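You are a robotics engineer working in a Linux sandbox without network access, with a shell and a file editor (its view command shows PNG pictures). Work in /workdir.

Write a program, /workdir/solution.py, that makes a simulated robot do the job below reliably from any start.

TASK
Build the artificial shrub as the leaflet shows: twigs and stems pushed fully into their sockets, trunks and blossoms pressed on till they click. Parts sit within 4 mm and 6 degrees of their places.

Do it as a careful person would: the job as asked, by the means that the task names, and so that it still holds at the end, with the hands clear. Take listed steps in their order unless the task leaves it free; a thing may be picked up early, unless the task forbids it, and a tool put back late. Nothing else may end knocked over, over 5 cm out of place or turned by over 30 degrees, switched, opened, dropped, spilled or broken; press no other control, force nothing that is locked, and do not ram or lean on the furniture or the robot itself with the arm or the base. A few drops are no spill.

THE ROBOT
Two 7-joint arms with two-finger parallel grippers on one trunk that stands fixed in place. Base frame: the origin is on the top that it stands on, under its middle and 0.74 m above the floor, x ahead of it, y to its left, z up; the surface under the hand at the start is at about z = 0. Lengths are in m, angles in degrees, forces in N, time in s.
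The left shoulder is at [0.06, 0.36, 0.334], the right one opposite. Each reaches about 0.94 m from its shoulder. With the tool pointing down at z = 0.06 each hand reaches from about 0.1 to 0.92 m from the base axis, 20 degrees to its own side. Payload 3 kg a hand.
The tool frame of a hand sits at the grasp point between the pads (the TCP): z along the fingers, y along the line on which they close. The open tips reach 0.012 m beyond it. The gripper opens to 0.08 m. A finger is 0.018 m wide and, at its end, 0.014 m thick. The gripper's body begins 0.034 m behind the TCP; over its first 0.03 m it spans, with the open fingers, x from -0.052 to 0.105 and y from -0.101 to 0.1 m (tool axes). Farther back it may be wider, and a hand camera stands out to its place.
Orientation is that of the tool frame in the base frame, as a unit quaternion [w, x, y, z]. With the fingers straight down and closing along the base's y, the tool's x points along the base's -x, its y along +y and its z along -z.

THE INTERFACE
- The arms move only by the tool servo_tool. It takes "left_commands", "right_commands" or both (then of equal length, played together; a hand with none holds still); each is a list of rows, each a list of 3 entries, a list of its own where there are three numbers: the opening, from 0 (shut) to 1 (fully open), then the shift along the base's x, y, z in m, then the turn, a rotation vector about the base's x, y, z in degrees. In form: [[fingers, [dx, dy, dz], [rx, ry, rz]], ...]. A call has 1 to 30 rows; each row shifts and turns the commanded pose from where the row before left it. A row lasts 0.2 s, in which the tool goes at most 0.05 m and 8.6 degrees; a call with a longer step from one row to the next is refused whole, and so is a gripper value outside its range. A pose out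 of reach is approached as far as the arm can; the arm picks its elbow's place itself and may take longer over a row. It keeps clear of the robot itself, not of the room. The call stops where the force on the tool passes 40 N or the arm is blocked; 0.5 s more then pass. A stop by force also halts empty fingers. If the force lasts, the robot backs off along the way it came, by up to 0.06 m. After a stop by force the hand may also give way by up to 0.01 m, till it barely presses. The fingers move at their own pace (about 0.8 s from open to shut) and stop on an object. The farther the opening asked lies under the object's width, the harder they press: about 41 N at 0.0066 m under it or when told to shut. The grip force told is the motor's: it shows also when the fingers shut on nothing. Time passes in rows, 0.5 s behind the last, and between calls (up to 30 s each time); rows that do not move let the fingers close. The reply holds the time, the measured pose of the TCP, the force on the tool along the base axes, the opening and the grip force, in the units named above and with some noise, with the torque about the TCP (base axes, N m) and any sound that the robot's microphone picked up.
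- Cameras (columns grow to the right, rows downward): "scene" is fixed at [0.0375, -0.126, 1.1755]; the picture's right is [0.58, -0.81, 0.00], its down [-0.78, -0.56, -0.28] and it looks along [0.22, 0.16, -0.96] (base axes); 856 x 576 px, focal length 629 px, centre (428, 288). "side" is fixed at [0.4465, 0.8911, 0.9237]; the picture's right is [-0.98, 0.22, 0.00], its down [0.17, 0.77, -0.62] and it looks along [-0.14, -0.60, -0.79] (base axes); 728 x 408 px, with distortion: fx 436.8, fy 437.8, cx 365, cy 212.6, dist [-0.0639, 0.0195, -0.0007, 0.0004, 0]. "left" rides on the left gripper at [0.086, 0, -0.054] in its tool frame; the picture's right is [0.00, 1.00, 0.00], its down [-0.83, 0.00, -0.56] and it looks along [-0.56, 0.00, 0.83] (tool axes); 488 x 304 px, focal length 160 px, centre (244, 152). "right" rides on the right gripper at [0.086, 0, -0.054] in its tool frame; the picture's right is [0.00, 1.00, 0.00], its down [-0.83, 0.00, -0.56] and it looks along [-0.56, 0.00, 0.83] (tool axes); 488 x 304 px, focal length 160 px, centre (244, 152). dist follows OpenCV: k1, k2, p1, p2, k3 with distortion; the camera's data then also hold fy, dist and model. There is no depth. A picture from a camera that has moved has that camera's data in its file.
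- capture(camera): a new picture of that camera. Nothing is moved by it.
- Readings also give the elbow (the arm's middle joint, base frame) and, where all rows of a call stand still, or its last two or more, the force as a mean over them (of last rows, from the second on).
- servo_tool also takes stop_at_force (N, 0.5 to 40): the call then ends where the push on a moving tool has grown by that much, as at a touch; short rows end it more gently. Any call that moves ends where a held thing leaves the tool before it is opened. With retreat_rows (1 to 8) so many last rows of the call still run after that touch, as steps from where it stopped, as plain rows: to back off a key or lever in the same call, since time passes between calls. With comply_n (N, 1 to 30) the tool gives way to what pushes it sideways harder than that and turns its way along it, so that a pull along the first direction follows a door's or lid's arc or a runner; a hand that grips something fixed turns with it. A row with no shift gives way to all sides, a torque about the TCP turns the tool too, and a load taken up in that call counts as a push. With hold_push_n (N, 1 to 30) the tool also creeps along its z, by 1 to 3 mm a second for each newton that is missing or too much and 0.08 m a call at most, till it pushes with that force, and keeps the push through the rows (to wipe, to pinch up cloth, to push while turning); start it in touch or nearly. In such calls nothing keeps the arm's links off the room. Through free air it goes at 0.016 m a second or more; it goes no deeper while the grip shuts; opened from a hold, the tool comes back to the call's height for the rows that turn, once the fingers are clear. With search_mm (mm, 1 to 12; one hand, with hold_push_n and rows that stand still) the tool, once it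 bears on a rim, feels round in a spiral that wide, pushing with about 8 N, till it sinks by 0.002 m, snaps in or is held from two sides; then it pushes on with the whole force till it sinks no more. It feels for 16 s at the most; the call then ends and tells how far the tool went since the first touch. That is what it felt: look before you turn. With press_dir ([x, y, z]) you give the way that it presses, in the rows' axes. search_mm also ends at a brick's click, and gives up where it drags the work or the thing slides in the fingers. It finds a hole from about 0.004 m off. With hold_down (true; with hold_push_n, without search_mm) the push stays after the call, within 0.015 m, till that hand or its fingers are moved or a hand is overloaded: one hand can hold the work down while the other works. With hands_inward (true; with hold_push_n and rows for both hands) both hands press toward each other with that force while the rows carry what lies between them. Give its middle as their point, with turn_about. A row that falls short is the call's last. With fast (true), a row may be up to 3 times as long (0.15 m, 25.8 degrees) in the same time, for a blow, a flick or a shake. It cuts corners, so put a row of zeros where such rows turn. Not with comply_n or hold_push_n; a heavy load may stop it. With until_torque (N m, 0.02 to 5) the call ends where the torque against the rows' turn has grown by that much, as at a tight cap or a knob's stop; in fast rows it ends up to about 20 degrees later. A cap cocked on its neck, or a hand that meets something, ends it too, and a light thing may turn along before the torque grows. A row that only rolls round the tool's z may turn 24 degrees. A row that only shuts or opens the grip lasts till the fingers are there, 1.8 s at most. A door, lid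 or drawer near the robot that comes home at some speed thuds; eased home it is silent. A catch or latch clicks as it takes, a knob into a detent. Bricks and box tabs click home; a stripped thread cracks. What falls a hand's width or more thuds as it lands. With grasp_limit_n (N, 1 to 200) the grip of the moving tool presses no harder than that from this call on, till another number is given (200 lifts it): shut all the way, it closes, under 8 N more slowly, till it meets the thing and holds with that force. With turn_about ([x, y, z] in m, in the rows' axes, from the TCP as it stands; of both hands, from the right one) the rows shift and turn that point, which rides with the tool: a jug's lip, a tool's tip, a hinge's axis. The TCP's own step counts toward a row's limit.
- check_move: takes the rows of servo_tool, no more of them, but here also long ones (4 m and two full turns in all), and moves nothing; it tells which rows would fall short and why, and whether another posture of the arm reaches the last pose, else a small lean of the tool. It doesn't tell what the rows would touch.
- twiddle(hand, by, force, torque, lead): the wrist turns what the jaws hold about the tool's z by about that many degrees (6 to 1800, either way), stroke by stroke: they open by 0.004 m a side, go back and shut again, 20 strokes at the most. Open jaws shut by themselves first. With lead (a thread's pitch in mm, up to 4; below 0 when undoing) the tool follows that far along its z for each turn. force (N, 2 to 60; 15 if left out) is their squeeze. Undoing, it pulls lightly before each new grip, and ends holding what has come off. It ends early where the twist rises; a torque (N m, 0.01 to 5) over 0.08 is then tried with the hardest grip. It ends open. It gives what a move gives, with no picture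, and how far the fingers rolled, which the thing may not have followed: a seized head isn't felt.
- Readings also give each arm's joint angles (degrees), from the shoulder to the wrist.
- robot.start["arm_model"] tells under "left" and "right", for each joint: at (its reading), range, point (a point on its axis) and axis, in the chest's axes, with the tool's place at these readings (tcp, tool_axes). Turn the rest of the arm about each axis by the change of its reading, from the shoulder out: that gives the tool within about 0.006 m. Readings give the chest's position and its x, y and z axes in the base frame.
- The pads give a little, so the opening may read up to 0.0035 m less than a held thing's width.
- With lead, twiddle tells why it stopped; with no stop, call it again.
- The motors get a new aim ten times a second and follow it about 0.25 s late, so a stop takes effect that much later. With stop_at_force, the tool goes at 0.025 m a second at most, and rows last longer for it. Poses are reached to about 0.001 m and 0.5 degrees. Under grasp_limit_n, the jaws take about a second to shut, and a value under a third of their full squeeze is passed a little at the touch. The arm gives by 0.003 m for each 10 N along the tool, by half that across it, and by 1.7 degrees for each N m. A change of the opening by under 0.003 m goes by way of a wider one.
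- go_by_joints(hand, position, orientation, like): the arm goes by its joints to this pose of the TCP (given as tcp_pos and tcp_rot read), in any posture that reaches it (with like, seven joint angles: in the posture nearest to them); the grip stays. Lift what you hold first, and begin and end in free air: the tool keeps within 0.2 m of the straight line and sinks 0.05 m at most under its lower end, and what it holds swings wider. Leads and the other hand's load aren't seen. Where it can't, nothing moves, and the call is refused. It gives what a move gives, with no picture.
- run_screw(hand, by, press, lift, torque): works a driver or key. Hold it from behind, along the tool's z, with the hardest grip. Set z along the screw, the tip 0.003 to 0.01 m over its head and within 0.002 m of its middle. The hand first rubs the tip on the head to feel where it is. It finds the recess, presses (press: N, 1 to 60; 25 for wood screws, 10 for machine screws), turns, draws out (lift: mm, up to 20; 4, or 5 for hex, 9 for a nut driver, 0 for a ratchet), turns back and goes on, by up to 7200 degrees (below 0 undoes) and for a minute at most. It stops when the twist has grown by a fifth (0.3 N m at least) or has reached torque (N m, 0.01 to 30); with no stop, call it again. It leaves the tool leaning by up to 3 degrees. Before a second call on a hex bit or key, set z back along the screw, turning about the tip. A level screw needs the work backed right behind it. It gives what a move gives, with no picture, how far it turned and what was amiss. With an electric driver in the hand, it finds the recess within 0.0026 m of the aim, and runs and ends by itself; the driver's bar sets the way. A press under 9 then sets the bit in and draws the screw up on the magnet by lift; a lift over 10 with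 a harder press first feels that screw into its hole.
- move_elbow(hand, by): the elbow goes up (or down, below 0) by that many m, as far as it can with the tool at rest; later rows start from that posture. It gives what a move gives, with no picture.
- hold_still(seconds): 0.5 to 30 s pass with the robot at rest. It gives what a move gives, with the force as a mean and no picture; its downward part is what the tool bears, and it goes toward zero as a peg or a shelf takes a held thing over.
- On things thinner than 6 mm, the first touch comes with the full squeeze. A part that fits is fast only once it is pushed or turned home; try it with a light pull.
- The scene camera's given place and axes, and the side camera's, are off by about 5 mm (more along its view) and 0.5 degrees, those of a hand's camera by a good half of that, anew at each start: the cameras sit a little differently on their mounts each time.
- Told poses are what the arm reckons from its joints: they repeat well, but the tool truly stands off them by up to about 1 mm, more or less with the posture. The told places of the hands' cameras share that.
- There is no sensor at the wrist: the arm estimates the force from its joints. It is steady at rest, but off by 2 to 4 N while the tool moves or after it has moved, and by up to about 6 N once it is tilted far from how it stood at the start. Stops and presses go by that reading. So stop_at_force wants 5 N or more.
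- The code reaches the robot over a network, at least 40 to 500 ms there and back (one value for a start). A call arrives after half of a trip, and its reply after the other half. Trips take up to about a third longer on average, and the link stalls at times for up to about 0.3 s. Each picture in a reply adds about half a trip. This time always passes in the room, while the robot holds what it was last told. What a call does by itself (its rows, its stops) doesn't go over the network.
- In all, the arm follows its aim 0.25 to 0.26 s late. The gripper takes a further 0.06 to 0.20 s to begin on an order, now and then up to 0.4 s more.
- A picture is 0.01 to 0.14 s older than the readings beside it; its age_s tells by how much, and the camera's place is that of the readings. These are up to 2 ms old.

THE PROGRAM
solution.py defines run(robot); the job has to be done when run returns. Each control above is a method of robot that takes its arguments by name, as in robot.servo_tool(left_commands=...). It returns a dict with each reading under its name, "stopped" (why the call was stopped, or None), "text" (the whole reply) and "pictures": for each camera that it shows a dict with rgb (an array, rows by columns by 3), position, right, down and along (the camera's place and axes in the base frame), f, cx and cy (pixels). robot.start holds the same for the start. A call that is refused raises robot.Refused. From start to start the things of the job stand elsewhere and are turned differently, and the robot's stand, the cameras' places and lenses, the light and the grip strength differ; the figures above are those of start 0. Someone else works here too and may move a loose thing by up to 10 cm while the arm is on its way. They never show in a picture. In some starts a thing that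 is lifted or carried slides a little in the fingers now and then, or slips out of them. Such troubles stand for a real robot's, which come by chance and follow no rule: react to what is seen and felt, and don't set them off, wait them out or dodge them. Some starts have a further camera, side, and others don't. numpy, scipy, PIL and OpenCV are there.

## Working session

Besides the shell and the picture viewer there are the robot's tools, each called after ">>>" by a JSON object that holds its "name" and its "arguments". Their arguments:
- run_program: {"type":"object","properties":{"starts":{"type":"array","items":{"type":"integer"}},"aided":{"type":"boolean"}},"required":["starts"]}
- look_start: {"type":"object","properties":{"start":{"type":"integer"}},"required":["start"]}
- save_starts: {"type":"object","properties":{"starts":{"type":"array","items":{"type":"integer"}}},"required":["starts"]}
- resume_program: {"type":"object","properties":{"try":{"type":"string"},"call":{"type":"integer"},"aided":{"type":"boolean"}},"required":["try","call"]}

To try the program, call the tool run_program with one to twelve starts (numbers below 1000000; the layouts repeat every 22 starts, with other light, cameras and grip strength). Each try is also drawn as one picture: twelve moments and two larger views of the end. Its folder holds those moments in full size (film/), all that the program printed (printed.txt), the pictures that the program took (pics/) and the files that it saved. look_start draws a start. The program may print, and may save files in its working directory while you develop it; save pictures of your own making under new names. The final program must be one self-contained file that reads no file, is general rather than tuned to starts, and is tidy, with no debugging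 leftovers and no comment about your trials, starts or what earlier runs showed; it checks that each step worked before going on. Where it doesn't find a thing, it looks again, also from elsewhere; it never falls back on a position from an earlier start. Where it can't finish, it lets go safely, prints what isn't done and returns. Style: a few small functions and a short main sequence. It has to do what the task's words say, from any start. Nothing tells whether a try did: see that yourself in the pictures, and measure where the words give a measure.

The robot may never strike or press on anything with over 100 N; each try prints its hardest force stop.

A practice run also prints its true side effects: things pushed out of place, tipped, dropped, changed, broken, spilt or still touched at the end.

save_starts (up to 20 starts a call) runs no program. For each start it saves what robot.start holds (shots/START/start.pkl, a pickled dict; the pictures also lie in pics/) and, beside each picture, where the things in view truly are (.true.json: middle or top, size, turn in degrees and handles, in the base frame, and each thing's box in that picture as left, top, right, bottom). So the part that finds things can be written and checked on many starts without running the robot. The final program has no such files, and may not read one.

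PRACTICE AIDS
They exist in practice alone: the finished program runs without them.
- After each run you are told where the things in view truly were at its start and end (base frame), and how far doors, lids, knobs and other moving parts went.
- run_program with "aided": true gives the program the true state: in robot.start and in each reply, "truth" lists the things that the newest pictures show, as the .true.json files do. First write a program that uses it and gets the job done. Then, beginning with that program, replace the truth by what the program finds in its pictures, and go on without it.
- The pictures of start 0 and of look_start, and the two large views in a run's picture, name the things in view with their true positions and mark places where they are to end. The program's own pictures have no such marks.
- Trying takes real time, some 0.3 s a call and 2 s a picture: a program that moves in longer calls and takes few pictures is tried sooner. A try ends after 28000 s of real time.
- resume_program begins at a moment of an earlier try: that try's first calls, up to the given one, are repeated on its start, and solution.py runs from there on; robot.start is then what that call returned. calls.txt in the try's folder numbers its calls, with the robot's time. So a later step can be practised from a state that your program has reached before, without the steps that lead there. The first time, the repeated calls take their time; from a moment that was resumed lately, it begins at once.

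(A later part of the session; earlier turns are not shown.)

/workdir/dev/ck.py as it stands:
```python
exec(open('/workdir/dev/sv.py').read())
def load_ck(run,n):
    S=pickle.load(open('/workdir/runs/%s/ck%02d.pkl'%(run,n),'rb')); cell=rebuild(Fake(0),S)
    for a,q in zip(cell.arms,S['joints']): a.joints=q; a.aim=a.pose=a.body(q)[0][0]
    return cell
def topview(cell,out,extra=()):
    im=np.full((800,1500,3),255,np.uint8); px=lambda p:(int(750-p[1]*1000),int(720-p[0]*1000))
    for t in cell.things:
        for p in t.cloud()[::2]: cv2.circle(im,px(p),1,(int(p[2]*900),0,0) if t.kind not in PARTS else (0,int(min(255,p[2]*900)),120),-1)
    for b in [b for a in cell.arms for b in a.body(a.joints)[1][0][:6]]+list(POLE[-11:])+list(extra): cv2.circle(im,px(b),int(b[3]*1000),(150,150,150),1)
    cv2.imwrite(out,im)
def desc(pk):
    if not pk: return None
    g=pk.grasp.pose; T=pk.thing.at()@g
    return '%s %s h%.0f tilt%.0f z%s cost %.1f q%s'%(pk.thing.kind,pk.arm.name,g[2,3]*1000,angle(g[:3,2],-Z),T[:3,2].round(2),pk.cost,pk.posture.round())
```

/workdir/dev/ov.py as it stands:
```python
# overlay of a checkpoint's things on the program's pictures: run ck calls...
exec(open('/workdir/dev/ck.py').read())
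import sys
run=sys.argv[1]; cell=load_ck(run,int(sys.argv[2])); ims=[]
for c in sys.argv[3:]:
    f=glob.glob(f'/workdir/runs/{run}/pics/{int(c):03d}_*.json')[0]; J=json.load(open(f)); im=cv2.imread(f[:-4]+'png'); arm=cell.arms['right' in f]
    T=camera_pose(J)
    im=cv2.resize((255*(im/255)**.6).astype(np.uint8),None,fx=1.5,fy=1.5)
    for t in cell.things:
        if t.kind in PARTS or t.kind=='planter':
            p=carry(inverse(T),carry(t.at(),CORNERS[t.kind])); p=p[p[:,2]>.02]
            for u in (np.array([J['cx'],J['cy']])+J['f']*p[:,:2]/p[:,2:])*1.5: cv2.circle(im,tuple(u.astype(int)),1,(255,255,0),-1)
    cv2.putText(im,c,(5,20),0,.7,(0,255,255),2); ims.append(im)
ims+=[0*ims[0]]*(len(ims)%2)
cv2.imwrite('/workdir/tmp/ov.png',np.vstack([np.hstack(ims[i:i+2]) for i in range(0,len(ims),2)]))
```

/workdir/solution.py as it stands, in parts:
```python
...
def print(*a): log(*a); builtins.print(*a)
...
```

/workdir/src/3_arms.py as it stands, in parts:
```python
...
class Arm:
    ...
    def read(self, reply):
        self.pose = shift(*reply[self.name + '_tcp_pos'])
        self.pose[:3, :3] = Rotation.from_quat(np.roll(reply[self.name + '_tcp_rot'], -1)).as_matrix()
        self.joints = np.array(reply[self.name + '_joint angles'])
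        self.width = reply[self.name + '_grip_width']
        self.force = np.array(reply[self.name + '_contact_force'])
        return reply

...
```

```bash
cd /workdir; export OMP_NUM_THREADS=1 OPENBLAS_NUM_THREADS=1; python3 - <<'E'
s=open('dev/ov.py').read()
s=s.replace("for c in sys.argv[3:]:\n    f=glob.glob(f'/workdir/runs/{run}/pics/{int(c):03d}_*.json')[0];","caps=[l.split()[0] for l in open(f'/workdir/runs/{run}/calls.txt') if 'capture' in l]; F=sorted((f for f in glob.glob(f'/workdir/runs/{run}/pics/*.json') if '/000_' not in f and 'true' not in f),key=lambda f:int(f.split('/')[-1].split('_')[0]))\nfor c in sys.argv[3:]:\n    f=F[caps.index(c)];")
open('dev/ov.py','w').write(s)
E
python3 dev/ov.py 039_start61 11 402 405 409 419 429 435
```

```text
(no output)
```

View /workdir/tmp/ov.png

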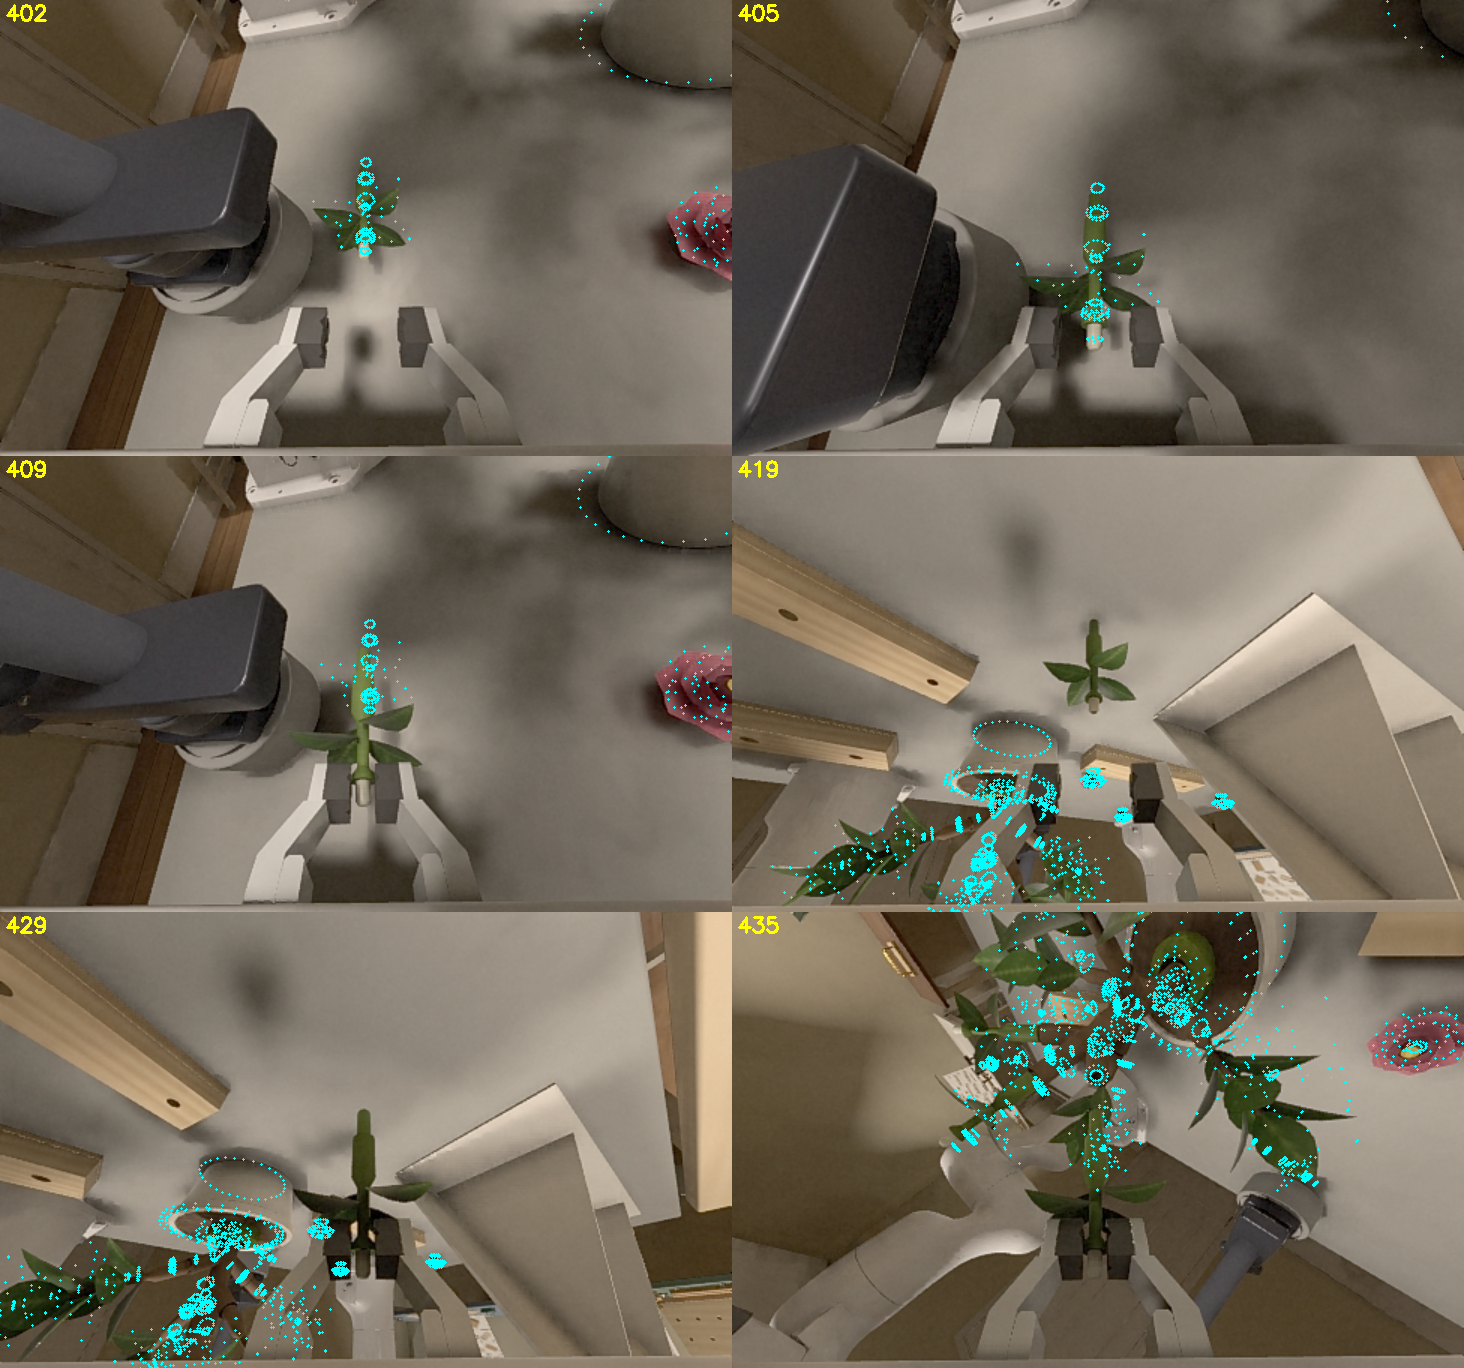

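```bash
cd /workdir; cat > dev/peek.py <<'E'
def run(robot):
    s=robot.start
    for a in ('left','right'): print(a,s[a+'_joint angles'],s[a+'_tcp_pos'])
    print(s['text'][-300:])
E
cp dev/peek.py solution.py
```

```text
(no output)
```

>>> {"name": "resume_program", "arguments": {"try": "039_start61", "call": 399}}

```text
start 61: the program ran to its end; ended at 664 s after 0 calls; force stops 0; side effects: none; picture: runs/040_start61/film.png
truly, at the start (base frame, m): green moss ring middle [0.139, -0.087, 0.008], turned 62.0 degrees; leafy twig middle [0.376, 0.613, 0.076], turned 3.0 degrees; leafy twig middle [0.584, 0.461, 0.076], turned -141.0 degrees; leafy twig middle [0.486, 0.338, 0.086], turned -64.0 degrees; leafy twig middle [0.457, 0.251, 0.086], turned -64.0 degrees; flower stem middle [0.178, 0.039, 0.045], turned 178.0 degrees; flower stem middle [0.412, -0.095, 0.045], turned -111.0 degrees; flower stem middle [0.411, -0.268, 0.045], turned 113.0 degrees; long lower trunk middle [0.14, 0.144, 0.053], turned 146.0 degrees; short upper trunk middle [0.21, 0.538, 0.04], turned -139.0 degrees; pink camellia blossom middle [0.275, -0.013, 0.015], turned -107.0 degrees; pink camellia blossom middle [0.287, -0.359, 0.015], turned 117.0 degrees; pink camellia blossom middle [0.066, -0.226, 0.015], turned 46.0 degrees; leaflet middle [0.585, -0.192, 0.133], turned -88.0 degrees; twig block middle [0.501, 0.382, 0.013], turned -109.0 degrees; stem block middle [0.356, -0.075, 0.013], turned -90.0 degrees
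truly, at the end (base frame, m): green moss ring middle [0.32, 0.149, 0.074], turned 64.0 degrees; leafy twig middle [0.321, 0.064, 0.136], turned -164.0 degrees; leafy twig middle [0.321, 0.236, 0.136], turned -65.0 degrees; leafy twig middle [0.397, 0.15, 0.179], turned -89.0 degrees; leafy twig middle [0.243, 0.15, 0.179], turned 111.0 degrees; flower stem middle [0.094, 0.024, 0.017], turned -158.0 degrees; flower stem middle [0.321, 0.199, 0.214], turned -108.0 degrees; flower stem middle [0.32, 0.149, 0.253], turned 150.0 degrees; long lower trunk middle [0.32, 0.15, 0.111], turned 90.0 degrees; short upper trunk middle [0.32, 0.15, 0.188], turned 89.0 degrees; pink camellia blossom middle [0.275, -0.013, 0.015], turned -107.0 degrees; pink camellia blossom middle [0.287, -0.359, 0.015], turned 117.0 degrees; pink camellia blossom middle [0.066, -0.226, 0.015], turned 46.0 degrees; weighted white planter middle [0.32, 0.15, 0.04], turned -90.0 degrees; stem block middle [0.356, -0.075, 0.013], turned -90.0 degrees; leaflet middle [0.585, -0.192, 0.133], turned -88.0 degrees
left [28.3, 22.4, 6.1, 109.0, -2.3, 89.0, -7.5] [0.4528, 0.0975, 0.1892]
right [-77.2, -20.0, -2.2, 115.0, -0.7, 85.0, 0.8] [0.1385, -0.8004, 0.5006]
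right_wrist_torque: [0.16, -0.06, 0.11]
right_grip_width: 0.0418
right_gripper_force: 0.0
right_joint angles: [-77.2, -20.0, -2.2, 115.0, -0.7, 85.0, 0.8]
right_elbow: [0.05, -0.3309, 0.659]
chest position: [0.0, -0.0002, 0.3339]
chest axes: [[1.0, -0.0002, 0.0], [0.0002, 1.0, 0.0], [0.0, 0.0, 1.0]]
```

>>> {"name": "resume_program", "arguments": {"try": "039_start61", "call": 400}}

```text
start 61: the program ran to its end; ended at 667 s after 0 calls; force stops 0; side effects: none; picture: runs/041_start61/film.png
truly, at the start (base frame, m): green moss ring middle [0.139, -0.087, 0.008], turned 62.0 degrees; leafy twig middle [0.376, 0.613, 0.076], turned 3.0 degrees; leafy twig middle [0.584, 0.461, 0.076], turned -141.0 degrees; leafy twig middle [0.486, 0.338, 0.086], turned -64.0 degrees; leafy twig middle [0.457, 0.251, 0.086], turned -64.0 degrees; flower stem middle [0.178, 0.039, 0.045], turned 178.0 degrees; flower stem middle [0.412, -0.095, 0.045], turned -111.0 degrees; flower stem middle [0.411, -0.268, 0.045], turned 113.0 degrees; long lower trunk middle [0.14, 0.144, 0.053], turned 146.0 degrees; short upper trunk middle [0.21, 0.538, 0.04], turned -139.0 degrees; pink camellia blossom middle [0.275, -0.013, 0.015], turned -107.0 degrees; pink camellia blossom middle [0.287, -0.359, 0.015], turned 117.0 degrees; pink camellia blossom middle [0.066, -0.226, 0.015], turned 46.0 degrees; leaflet middle [0.585, -0.192, 0.133], turned -88.0 degrees; twig block middle [0.501, 0.382, 0.013], turned -109.0 degrees; stem block middle [0.356, -0.075, 0.013], turned -90.0 degrees
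truly, at the end (base frame, m): green moss ring middle [0.335, 0.142, 0.074], turned 44.0 degrees; leafy twig middle [0.307, 0.061, 0.136], turned 177.0 degrees; leafy twig middle [0.361, 0.224, 0.136], turned -84.0 degrees; leafy twig middle [0.407, 0.118, 0.179], turned -106.0 degrees; leafy twig middle [0.26, 0.167, 0.179], turned 93.0 degrees; flower stem middle [0.094, 0.024, 0.017], turned -158.0 degrees; flower stem middle [0.349, 0.189, 0.214], turned -126.0 degrees; flower stem middle [0.334, 0.143, 0.253], turned 127.0 degrees; long lower trunk middle [0.334, 0.143, 0.111], turned 72.0 degrees; short upper trunk middle [0.334, 0.143, 0.188], turned 71.0 degrees; pink camellia blossom middle [0.275, -0.013, 0.015], turned -107.0 degrees; pink camellia blossom middle [0.287, -0.359, 0.015], turned 117.0 degrees; pink camellia blossom middle [0.066, -0.226, 0.015], turned 46.0 degrees; stem block middle [0.356, -0.075, 0.013], turned -90.0 degrees; weighted white planter middle [0.334, 0.143, 0.04], turned -108.0 degrees; leaflet middle [0.585, -0.192, 0.133], turned -88.0 degrees
left [46.8, 30.8, 9.2, 107.5, -2.8, 90.1, -8.5] [0.3174, -0.0154, 0.1312]
right [-77.2, -20.0, -2.2, 115.0, -0.7, 85.0, 0.8] [0.1388, -0.8001, 0.5006]
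, 0.3]
right_wrist_torque: [0.13, -0.43, 0.08]
right_grip_width: 0.0418
right_gripper_force: 0.0
right_joint angles: [-77.2, -20.0, -2.2, 115.0, -0.7, 85.0, 0.8]
right_elbow: [0.05, -0.3309, 0.659]
chest position: [0.0, -0.0001, 0.3339]
chest axes: [[1.0, 0.0, 0.0], [0.0, 1.0, 0.0], [0.0, 0.0, 1.0]]
```

```bash
cd /workdir; ls; wc -l src/*; cat dev/b.sh dev/final.sh
```

```text
dev
old
pics
runs
shots
solution.py
src
start0
tmp
  130 src/1_geometry.py
  112 src/2_parts.py
  363 src/3_arms.py
  215 src/4_vision.py
  178 src/5_finding.py
  184 src/6_cell.py
  171 src/7_planning.py
  281 src/8_job.py
 1634 total
#!/bin/bash
# dev build; optional: run folder and checkpoint number to resume from, then extra files
cd /workdir; cat src/*.py dev/aid.py dev/hooks.py | grep -v '#final$' > solution.py
if [ -n "$1" ] && [ "$1" != - ]; then python3 - "$1" "$2" <<'P'
import sys,zlib,base64,pickle
b=open('/workdir/runs/%s/ck%02d.pkl'%(sys.argv[1],int(sys.argv[2])),'rb').read()
open('/workdir/solution.py','a').write('RESUME=%r\n'%base64.b64encode(zlib.compress(b))); print('resume at call',pickle.loads(b)['calls'])
P
fi
shift; shift; [ -n "$1" ] && cat "$@" >> solution.py
python3 -c "import ast;ast.parse(open('solution.py').read())"
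#!/bin/bash
# final build
cd /workdir; cat src/*.py | grep -v '#dbg$' | sed 's/  #final$//' > solution.py
python3 -c "import ast;ast.parse(open('solution.py').read())"; grep -n 'log(\|check(\|keep(\|#dbg' solution.py | grep -v 'np.log'; wc solution.py
```

```bash
cd /workdir; cat src/1_geometry* src/2_parts*
```

```text
"""Builds the artificial shrub: moss ring, lower trunk, twigs, upper trunk, stems, blossoms.

Poses are 4 x 4 matrices in the base frame; lengths are in m and angles in degrees.
"""
import functools
import itertools
from collections import namedtuple

import cv2
import numpy as np
from scipy.spatial import ConvexHull, cKDTree
from scipy.spatial.transform import Rotation

X, Y, Z = np.eye(3)
CIRCLE = np.array([(np.cos(a), np.sin(a)) for a in np.radians(np.arange(0, 360, 30))])
RANDOM = np.random.default_rng(0)


class Trouble(Exception):
    """A step did not work."""


class NoWay(Trouble):
    """An arm found no way to a place."""


# ---------------------------------------------------------------- geometry

def unit(v):
    return np.asarray(v, float) / np.linalg.norm(v)


def shift(x=0.0, y=0.0, z=0.0):
    pose = np.eye(4)
    pose[:3, 3] = x, y, z
    return pose


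def turn(axis, degrees):
    pose = np.eye(4)
    pose[:3, :3] = Rotation.from_rotvec(np.radians(degrees) * np.asarray(axis, float)).as_matrix()
    return pose


def inverse(pose):
    return np.linalg.inv(pose)


def carry(pose, points):
    """Points given in the frame of the pose, expressed in the outer frame."""
    return np.asarray(points) @ pose[:3, :3].T + pose[:3, 3]


def rotation_between(a, b):
    """Rotation vector, in degrees, that turns pose a into pose b."""
    return np.degrees(Rotation.from_matrix(b[:3, :3] @ a[:3, :3].T).as_rotvec())


def twist_of(pose):
    return np.r_[pose[:3, 3], Rotation.from_matrix(pose[:3, :3]).as_rotvec()]


def angle(u, v):
    return np.degrees(np.arccos(np.clip(unit(u) @ unit(v), -1, 1)))


def thin_out(points, spacing):
    return points[np.unique(np.round(points / spacing).astype(int), axis=0, return_index=True)[1]]


class Frame:
    """A pose that rides on a parent frame. If it has a home, a fit keeps it near that."""

    def __init__(self, local, parent=None, home=None):
        self.local, self.parent, self.home = local, parent, home

    def at(self, view=None):
        """The pose in the base frame: now, or when the view was taken."""
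        return self.parent.at(view) @ self.local if self.parent else self.local

    def chain(self, view=None):
        """This frame and those that it rides on, each with its pose."""
        return [(self, self.at(view))] + (self.parent.chain(view) if self.parent else [])


def play(parent=None):
    """A frame for a small unknown offset."""
    return Frame(np.eye(4), parent, np.eye(4))


def tube(z0, r0, z1, r1, pose=np.eye(4), sides=16):
    """Corners of a cone or cylinder along z, from sizes in mm."""
    a = np.linspace(0, 2 * np.pi, sides, endpoint=False)
    rims = [np.c_[r * np.cos(a), r * np.sin(a), np.full(sides, z)] for z, r in ((z0, r0), (z1, r1))]
    return carry(pose, np.vstack(rims) / 1000)


def hoop(section, count):
    """Convex pieces of a ring with this section of (radius, height) corners in mm."""
    corners = np.insert(np.array(section) / 1000, 1, 0, axis=1)
    return [np.vstack([carry(turn(Z, 360 * k / count), corners) for k in (i, i + 1)]) for i in range(count)]


def box(xs, ys, zs):
    """Corners of a box, from sizes in mm."""
    return np.array(list(itertools.product(xs, ys, zs))) / 1000


def lathe(colour, *profile):
    """Pieces of a round body with this profile of (height, radius) corners in mm."""
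    return [(colour, tube(*low, *high)) for low, high in zip(profile, profile[1:]) if high[0] > low[0]]


def leaves(heading, foot, radius, height, width, bend):
    """A pair of leaves that grow from the axis at the foot's height to a tip at the radius and height, in mm."""
    along = np.array([radius - 2, 0, height - foot])
    outline = [[2, side * w * width / 2, foot] + t * along + unit(np.cross(along, Y)) * bend * 4 * t * (1 - t)
               for t, w in ((0, 0.1), (0.2, 0.7), (0.45, 1), (0.7, 0.75), (1, 0.02)) for side in (-1, 1)]
    return [('green', carry(turn(Z, heading + half), np.array(outline) / 1000)) for half in (0, 180)]


def fill(corners, spacing):
    """Points throughout a convex piece."""
    for _ in range(2 if len(corners) <= 8 else 1):
        steps = np.linspace(0, 1, int(np.linalg.norm(np.ptp(corners, axis=0)) / spacing) + 2)[:, None, None, None]
        seeds = corners[::len(corners) // 64 + 1]
        corners = thin_out((seeds[:, None] * steps + seeds[None] * (1 - steps)).reshape(-1, 3), spacing)
    return corners


# ---------------------------------------------------------------- the parts
# Each part's frame has its origin at the lower end and z along its axis.

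def branch(heading, lean, radius, height):
    """Frame at the mouth of a socket, with z pointing out of it."""
    return turn(Z, heading) @ shift(radius, 0, height) @ turn(Y, lean)


def sockets(mouths):
    return [piece for mouth in mouths for piece in
            (('brown', tube(-35, 6.7, 0, 7.85, mouth)), ('black', tube(0, 4.3, 0.05, 4.3, mouth)))]


TWIG_MOUTHS = [branch(h, 62, 0.0349, 0.0546) for h in (0, 180)] + [branch(h, 52, 0.0309, 0.088) for h in (90, 270)]
STEM_MOUTHS = [branch(h, 48, 0.0294, 0.0504) for h in (0, 180)] + [shift(z=0.0797)]
PAGE = shift(y=-0.0965) @ turn(X, -29.5)
FIGURES = [(x, 9, (102, 152)) for x in (-152, -50, 51)] + [(-100, 12, (18, 80)), (102, 5, (20, 80)),
                                                          (102, 32, (44, 54)), (43, 38, (90, 96))]
SLOT = box((-6.7, 6.7), (-4.3, 4.3), (80,))
SHAFT = (0, 3.8), (21.6, 3.8), (21.6, 5.9), (45.4, 5.8), (52, 2.7)

PARTS = 'ring', 'lower', 'twig', 'upper', 'stem', 'blossom'
KEYED, SQUAT, LEAFY = ('lower', 'upper'), ('ring', 'blossom'), ('twig', 'stem')
SHAPES = {
    'planter': [('grey', tube(0, 55, 66, 67, sides=32)), ('brown', tube(68.5, 61, 68.6, 61, sides=32)),
                ('yellow', tube(68.6, 11.9, 80, 11.9)), ('black', SLOT)]
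    + [('grey', piece) for piece in hoop([(61, 68.6), (61, 70), (66.8, 70), (66.8, 66)], 32)],
    'ring': [('green', piece) for piece in hoop([(15.5, 0), (15.5, 13.6), (26.9, 13.6), (29, 8.5), (28, 0)], 16)],
    'lower': [('grey', box((-6.5, 6.5), (-4, 4), (0, 22))), ('black', box((-6.9, 6.9), (-4.4, 4.4), (106,)))]
    + lathe('brown', (22, 11.9), (31, 10.4), (81, 9.6), (86, 11.4), (106, 11.3)) + sockets(TWIG_MOUTHS),
    'upper': [('grey', box((-6.6, 6.6), (-4.1, 4.1), (0, 16))), ('black', tube(0, 4.3, 0.05, 4.3, STEM_MOUTHS[2]))]
    + lathe('brown', (16, 10.3), (22, 9.1), (55, 7.8), (79.7, 7.6)) + sockets(STEM_MOUTHS[:2]),
    'twig': lathe('brown', *SHAFT, (112, 2.7)) + leaves(0, 54, 38.7, 77.2, 24.3, 4.9)
    + leaves(90, 65.8, 39.5, 98, 27.6, 5.5) + leaves(0, 81.4, 37.6, 119.3, 28.7, 5.9)
    + leaves(90, 95.2, 32.2, 135.4, 27.6, 5.7) + leaves(0, 107.6, 17.5, 153.3, 25.4, 5.4),
    'stem': lathe('green', *SHAFT, (73.8, 2.7), (77.4, 5.5), (79.3, 5.5)) + lathe('grey', (79.3, 3), (88.5, 3))
    + leaves(0, 52.9, 36, 62.5, 20.1, 3.7) + leaves(90, 59.6, 34.8, 65.7, 19.1, 3.5),
    'blossom': lathe('green', (0, 11.5), (14.6, 11)) + lathe('pink', (14, 18), (17.2, 22.7), (24.1, 16.2))
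    + lathe('yellow', (26.2, 4.2), (28, 2.7)),
    'twig block': [('wood', box((x, x + 40), (-25, 25), (0, 26))) for x in range(-160, 160, 40)],
    'stem block': [('wood', box((x, x + 46), (-25, 25), (0, 26))) for x in range(-115, 115, 46)],
    'trunk block': [('wood', box((x, x + 34), (-35, 35), (0, 30))) for x in range(-85, 85, 34)],
    'leaflet': [('grey', carry(PAGE, box((x, x + 35), (0,), (z, z + 38)))) for x in range(-210, 210, 35) for z in range(0, 304, 38)]
    + [('ink', carry(PAGE, box((x - w, x + w), (0,), zs))) for x, w, zs in FIGURES],
}
CLOUDS = {kind: thin_out(np.vstack([fill(c, 0.003) for _, c in shape]), 0.003) for kind, shape in SHAPES.items()}
CORNERS = {kind: np.vstack([corners for _, corners in shape]) for kind, shape in SHAPES.items()}
ENDS = {kind: np.cumsum([len(corners) for _, corners in shape]) for kind, shape in SHAPES.items()}
Joint = namedtuple('Joint', 'host seats depth')
# For each part: what it goes into or onto, its seats there, and over how long a way it is engaged.
JOINTS = {'ring': Joint('planter', [shift(z=0.0668)], 0.0135),
          'lower': Joint('planter', [shift(z=0.0584)], 0.022),
          'twig': Joint('lower', [mouth @ shift(z=-0.0191) for mouth in TWIG_MOUTHS], 0.0202),
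          'upper': Joint('lower', [shift(z=0.09)], 0.016),
          'stem': Joint('upper', [mouth @ shift(z=-0.0191) for mouth in STEM_MOUTHS], 0.0202),
          'blossom': Joint('stem', [shift(z=0.0803)], 0.009)}


class Thing(Frame):
    def __init__(self, kind, local, parent=None):
        super().__init__(local, parent)
        self.kind, self.sunk, self.seat, self.tried, self.moves = kind, 0.0, None, [], 0

    def cloud(self):
        return carry(self.at(), CLOUDS[self.kind])

    def middle(self):
        return carry(self.at(), CLOUDS[self.kind].mean(0))

    def mount(self, seat, spin):
        """Note that the part is in this seat."""
        self.seat, self.parent = seat, seat.parent
        self.local = self.home = seat.local @ turn(Z, spin)
        self.sunk = 0 if self.kind in SQUAT else JOINTS[self.kind].depth + 0.002

    def loosen(self):
        """Note that the part is neither held nor seated."""
        self.local, self.parent, self.seat, self.home = self.at(), None, None, None

    def is_home(self):
        offset = inverse(self.home) @ self.local
        return np.linalg.norm(offset[:3, 3]) < 0.0035 and angle(offset[:3, 2], Z) < 7

    def stands(self):
        """Whether it stands upright on the table. If so, its pose is made exactly so."""
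        if self.parent or abs(self.local[2, 3]) > 0.005 or angle(self.local[:3, 2], Z) > (12 if self.kind in SQUAT else 5):
            return False
        middle = carry(self.local, CLOUDS[self.kind].mean(0)[2] * Z)
        self.local = shift(*middle[:2]) @ turn(Z, np.degrees(np.arctan2(*self.local[1::-1, 0])))
        return True

    def with_riders(self, things):
        """This thing and all that is built on it."""
        return [thing for thing in things if thing is self or self in dict(thing.chain())]


def open_seats(things, kind):
    """The empty seats for a kind of part, on the planter and on what is built already."""
    hosts = [thing for thing in things if thing.kind == JOINTS[kind].host and (thing.seat or thing.kind == 'planter')]
    return [Frame(seat, host) for host in hosts for seat in JOINTS[kind].seats
            if not any(thing.seat and thing.parent is host and thing.seat.local is seat for thing in things)]


def yet_to_come(things):
    """Stand-ins for the parts that the shrub still lacks."""
    ghosts = []
    for kind in PARTS:
        for seat in open_seats(things + ghosts, kind):
            ghosts.append(Thing(kind, None))
            ghosts[-1].mount(seat, 0)
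    return ghosts
```

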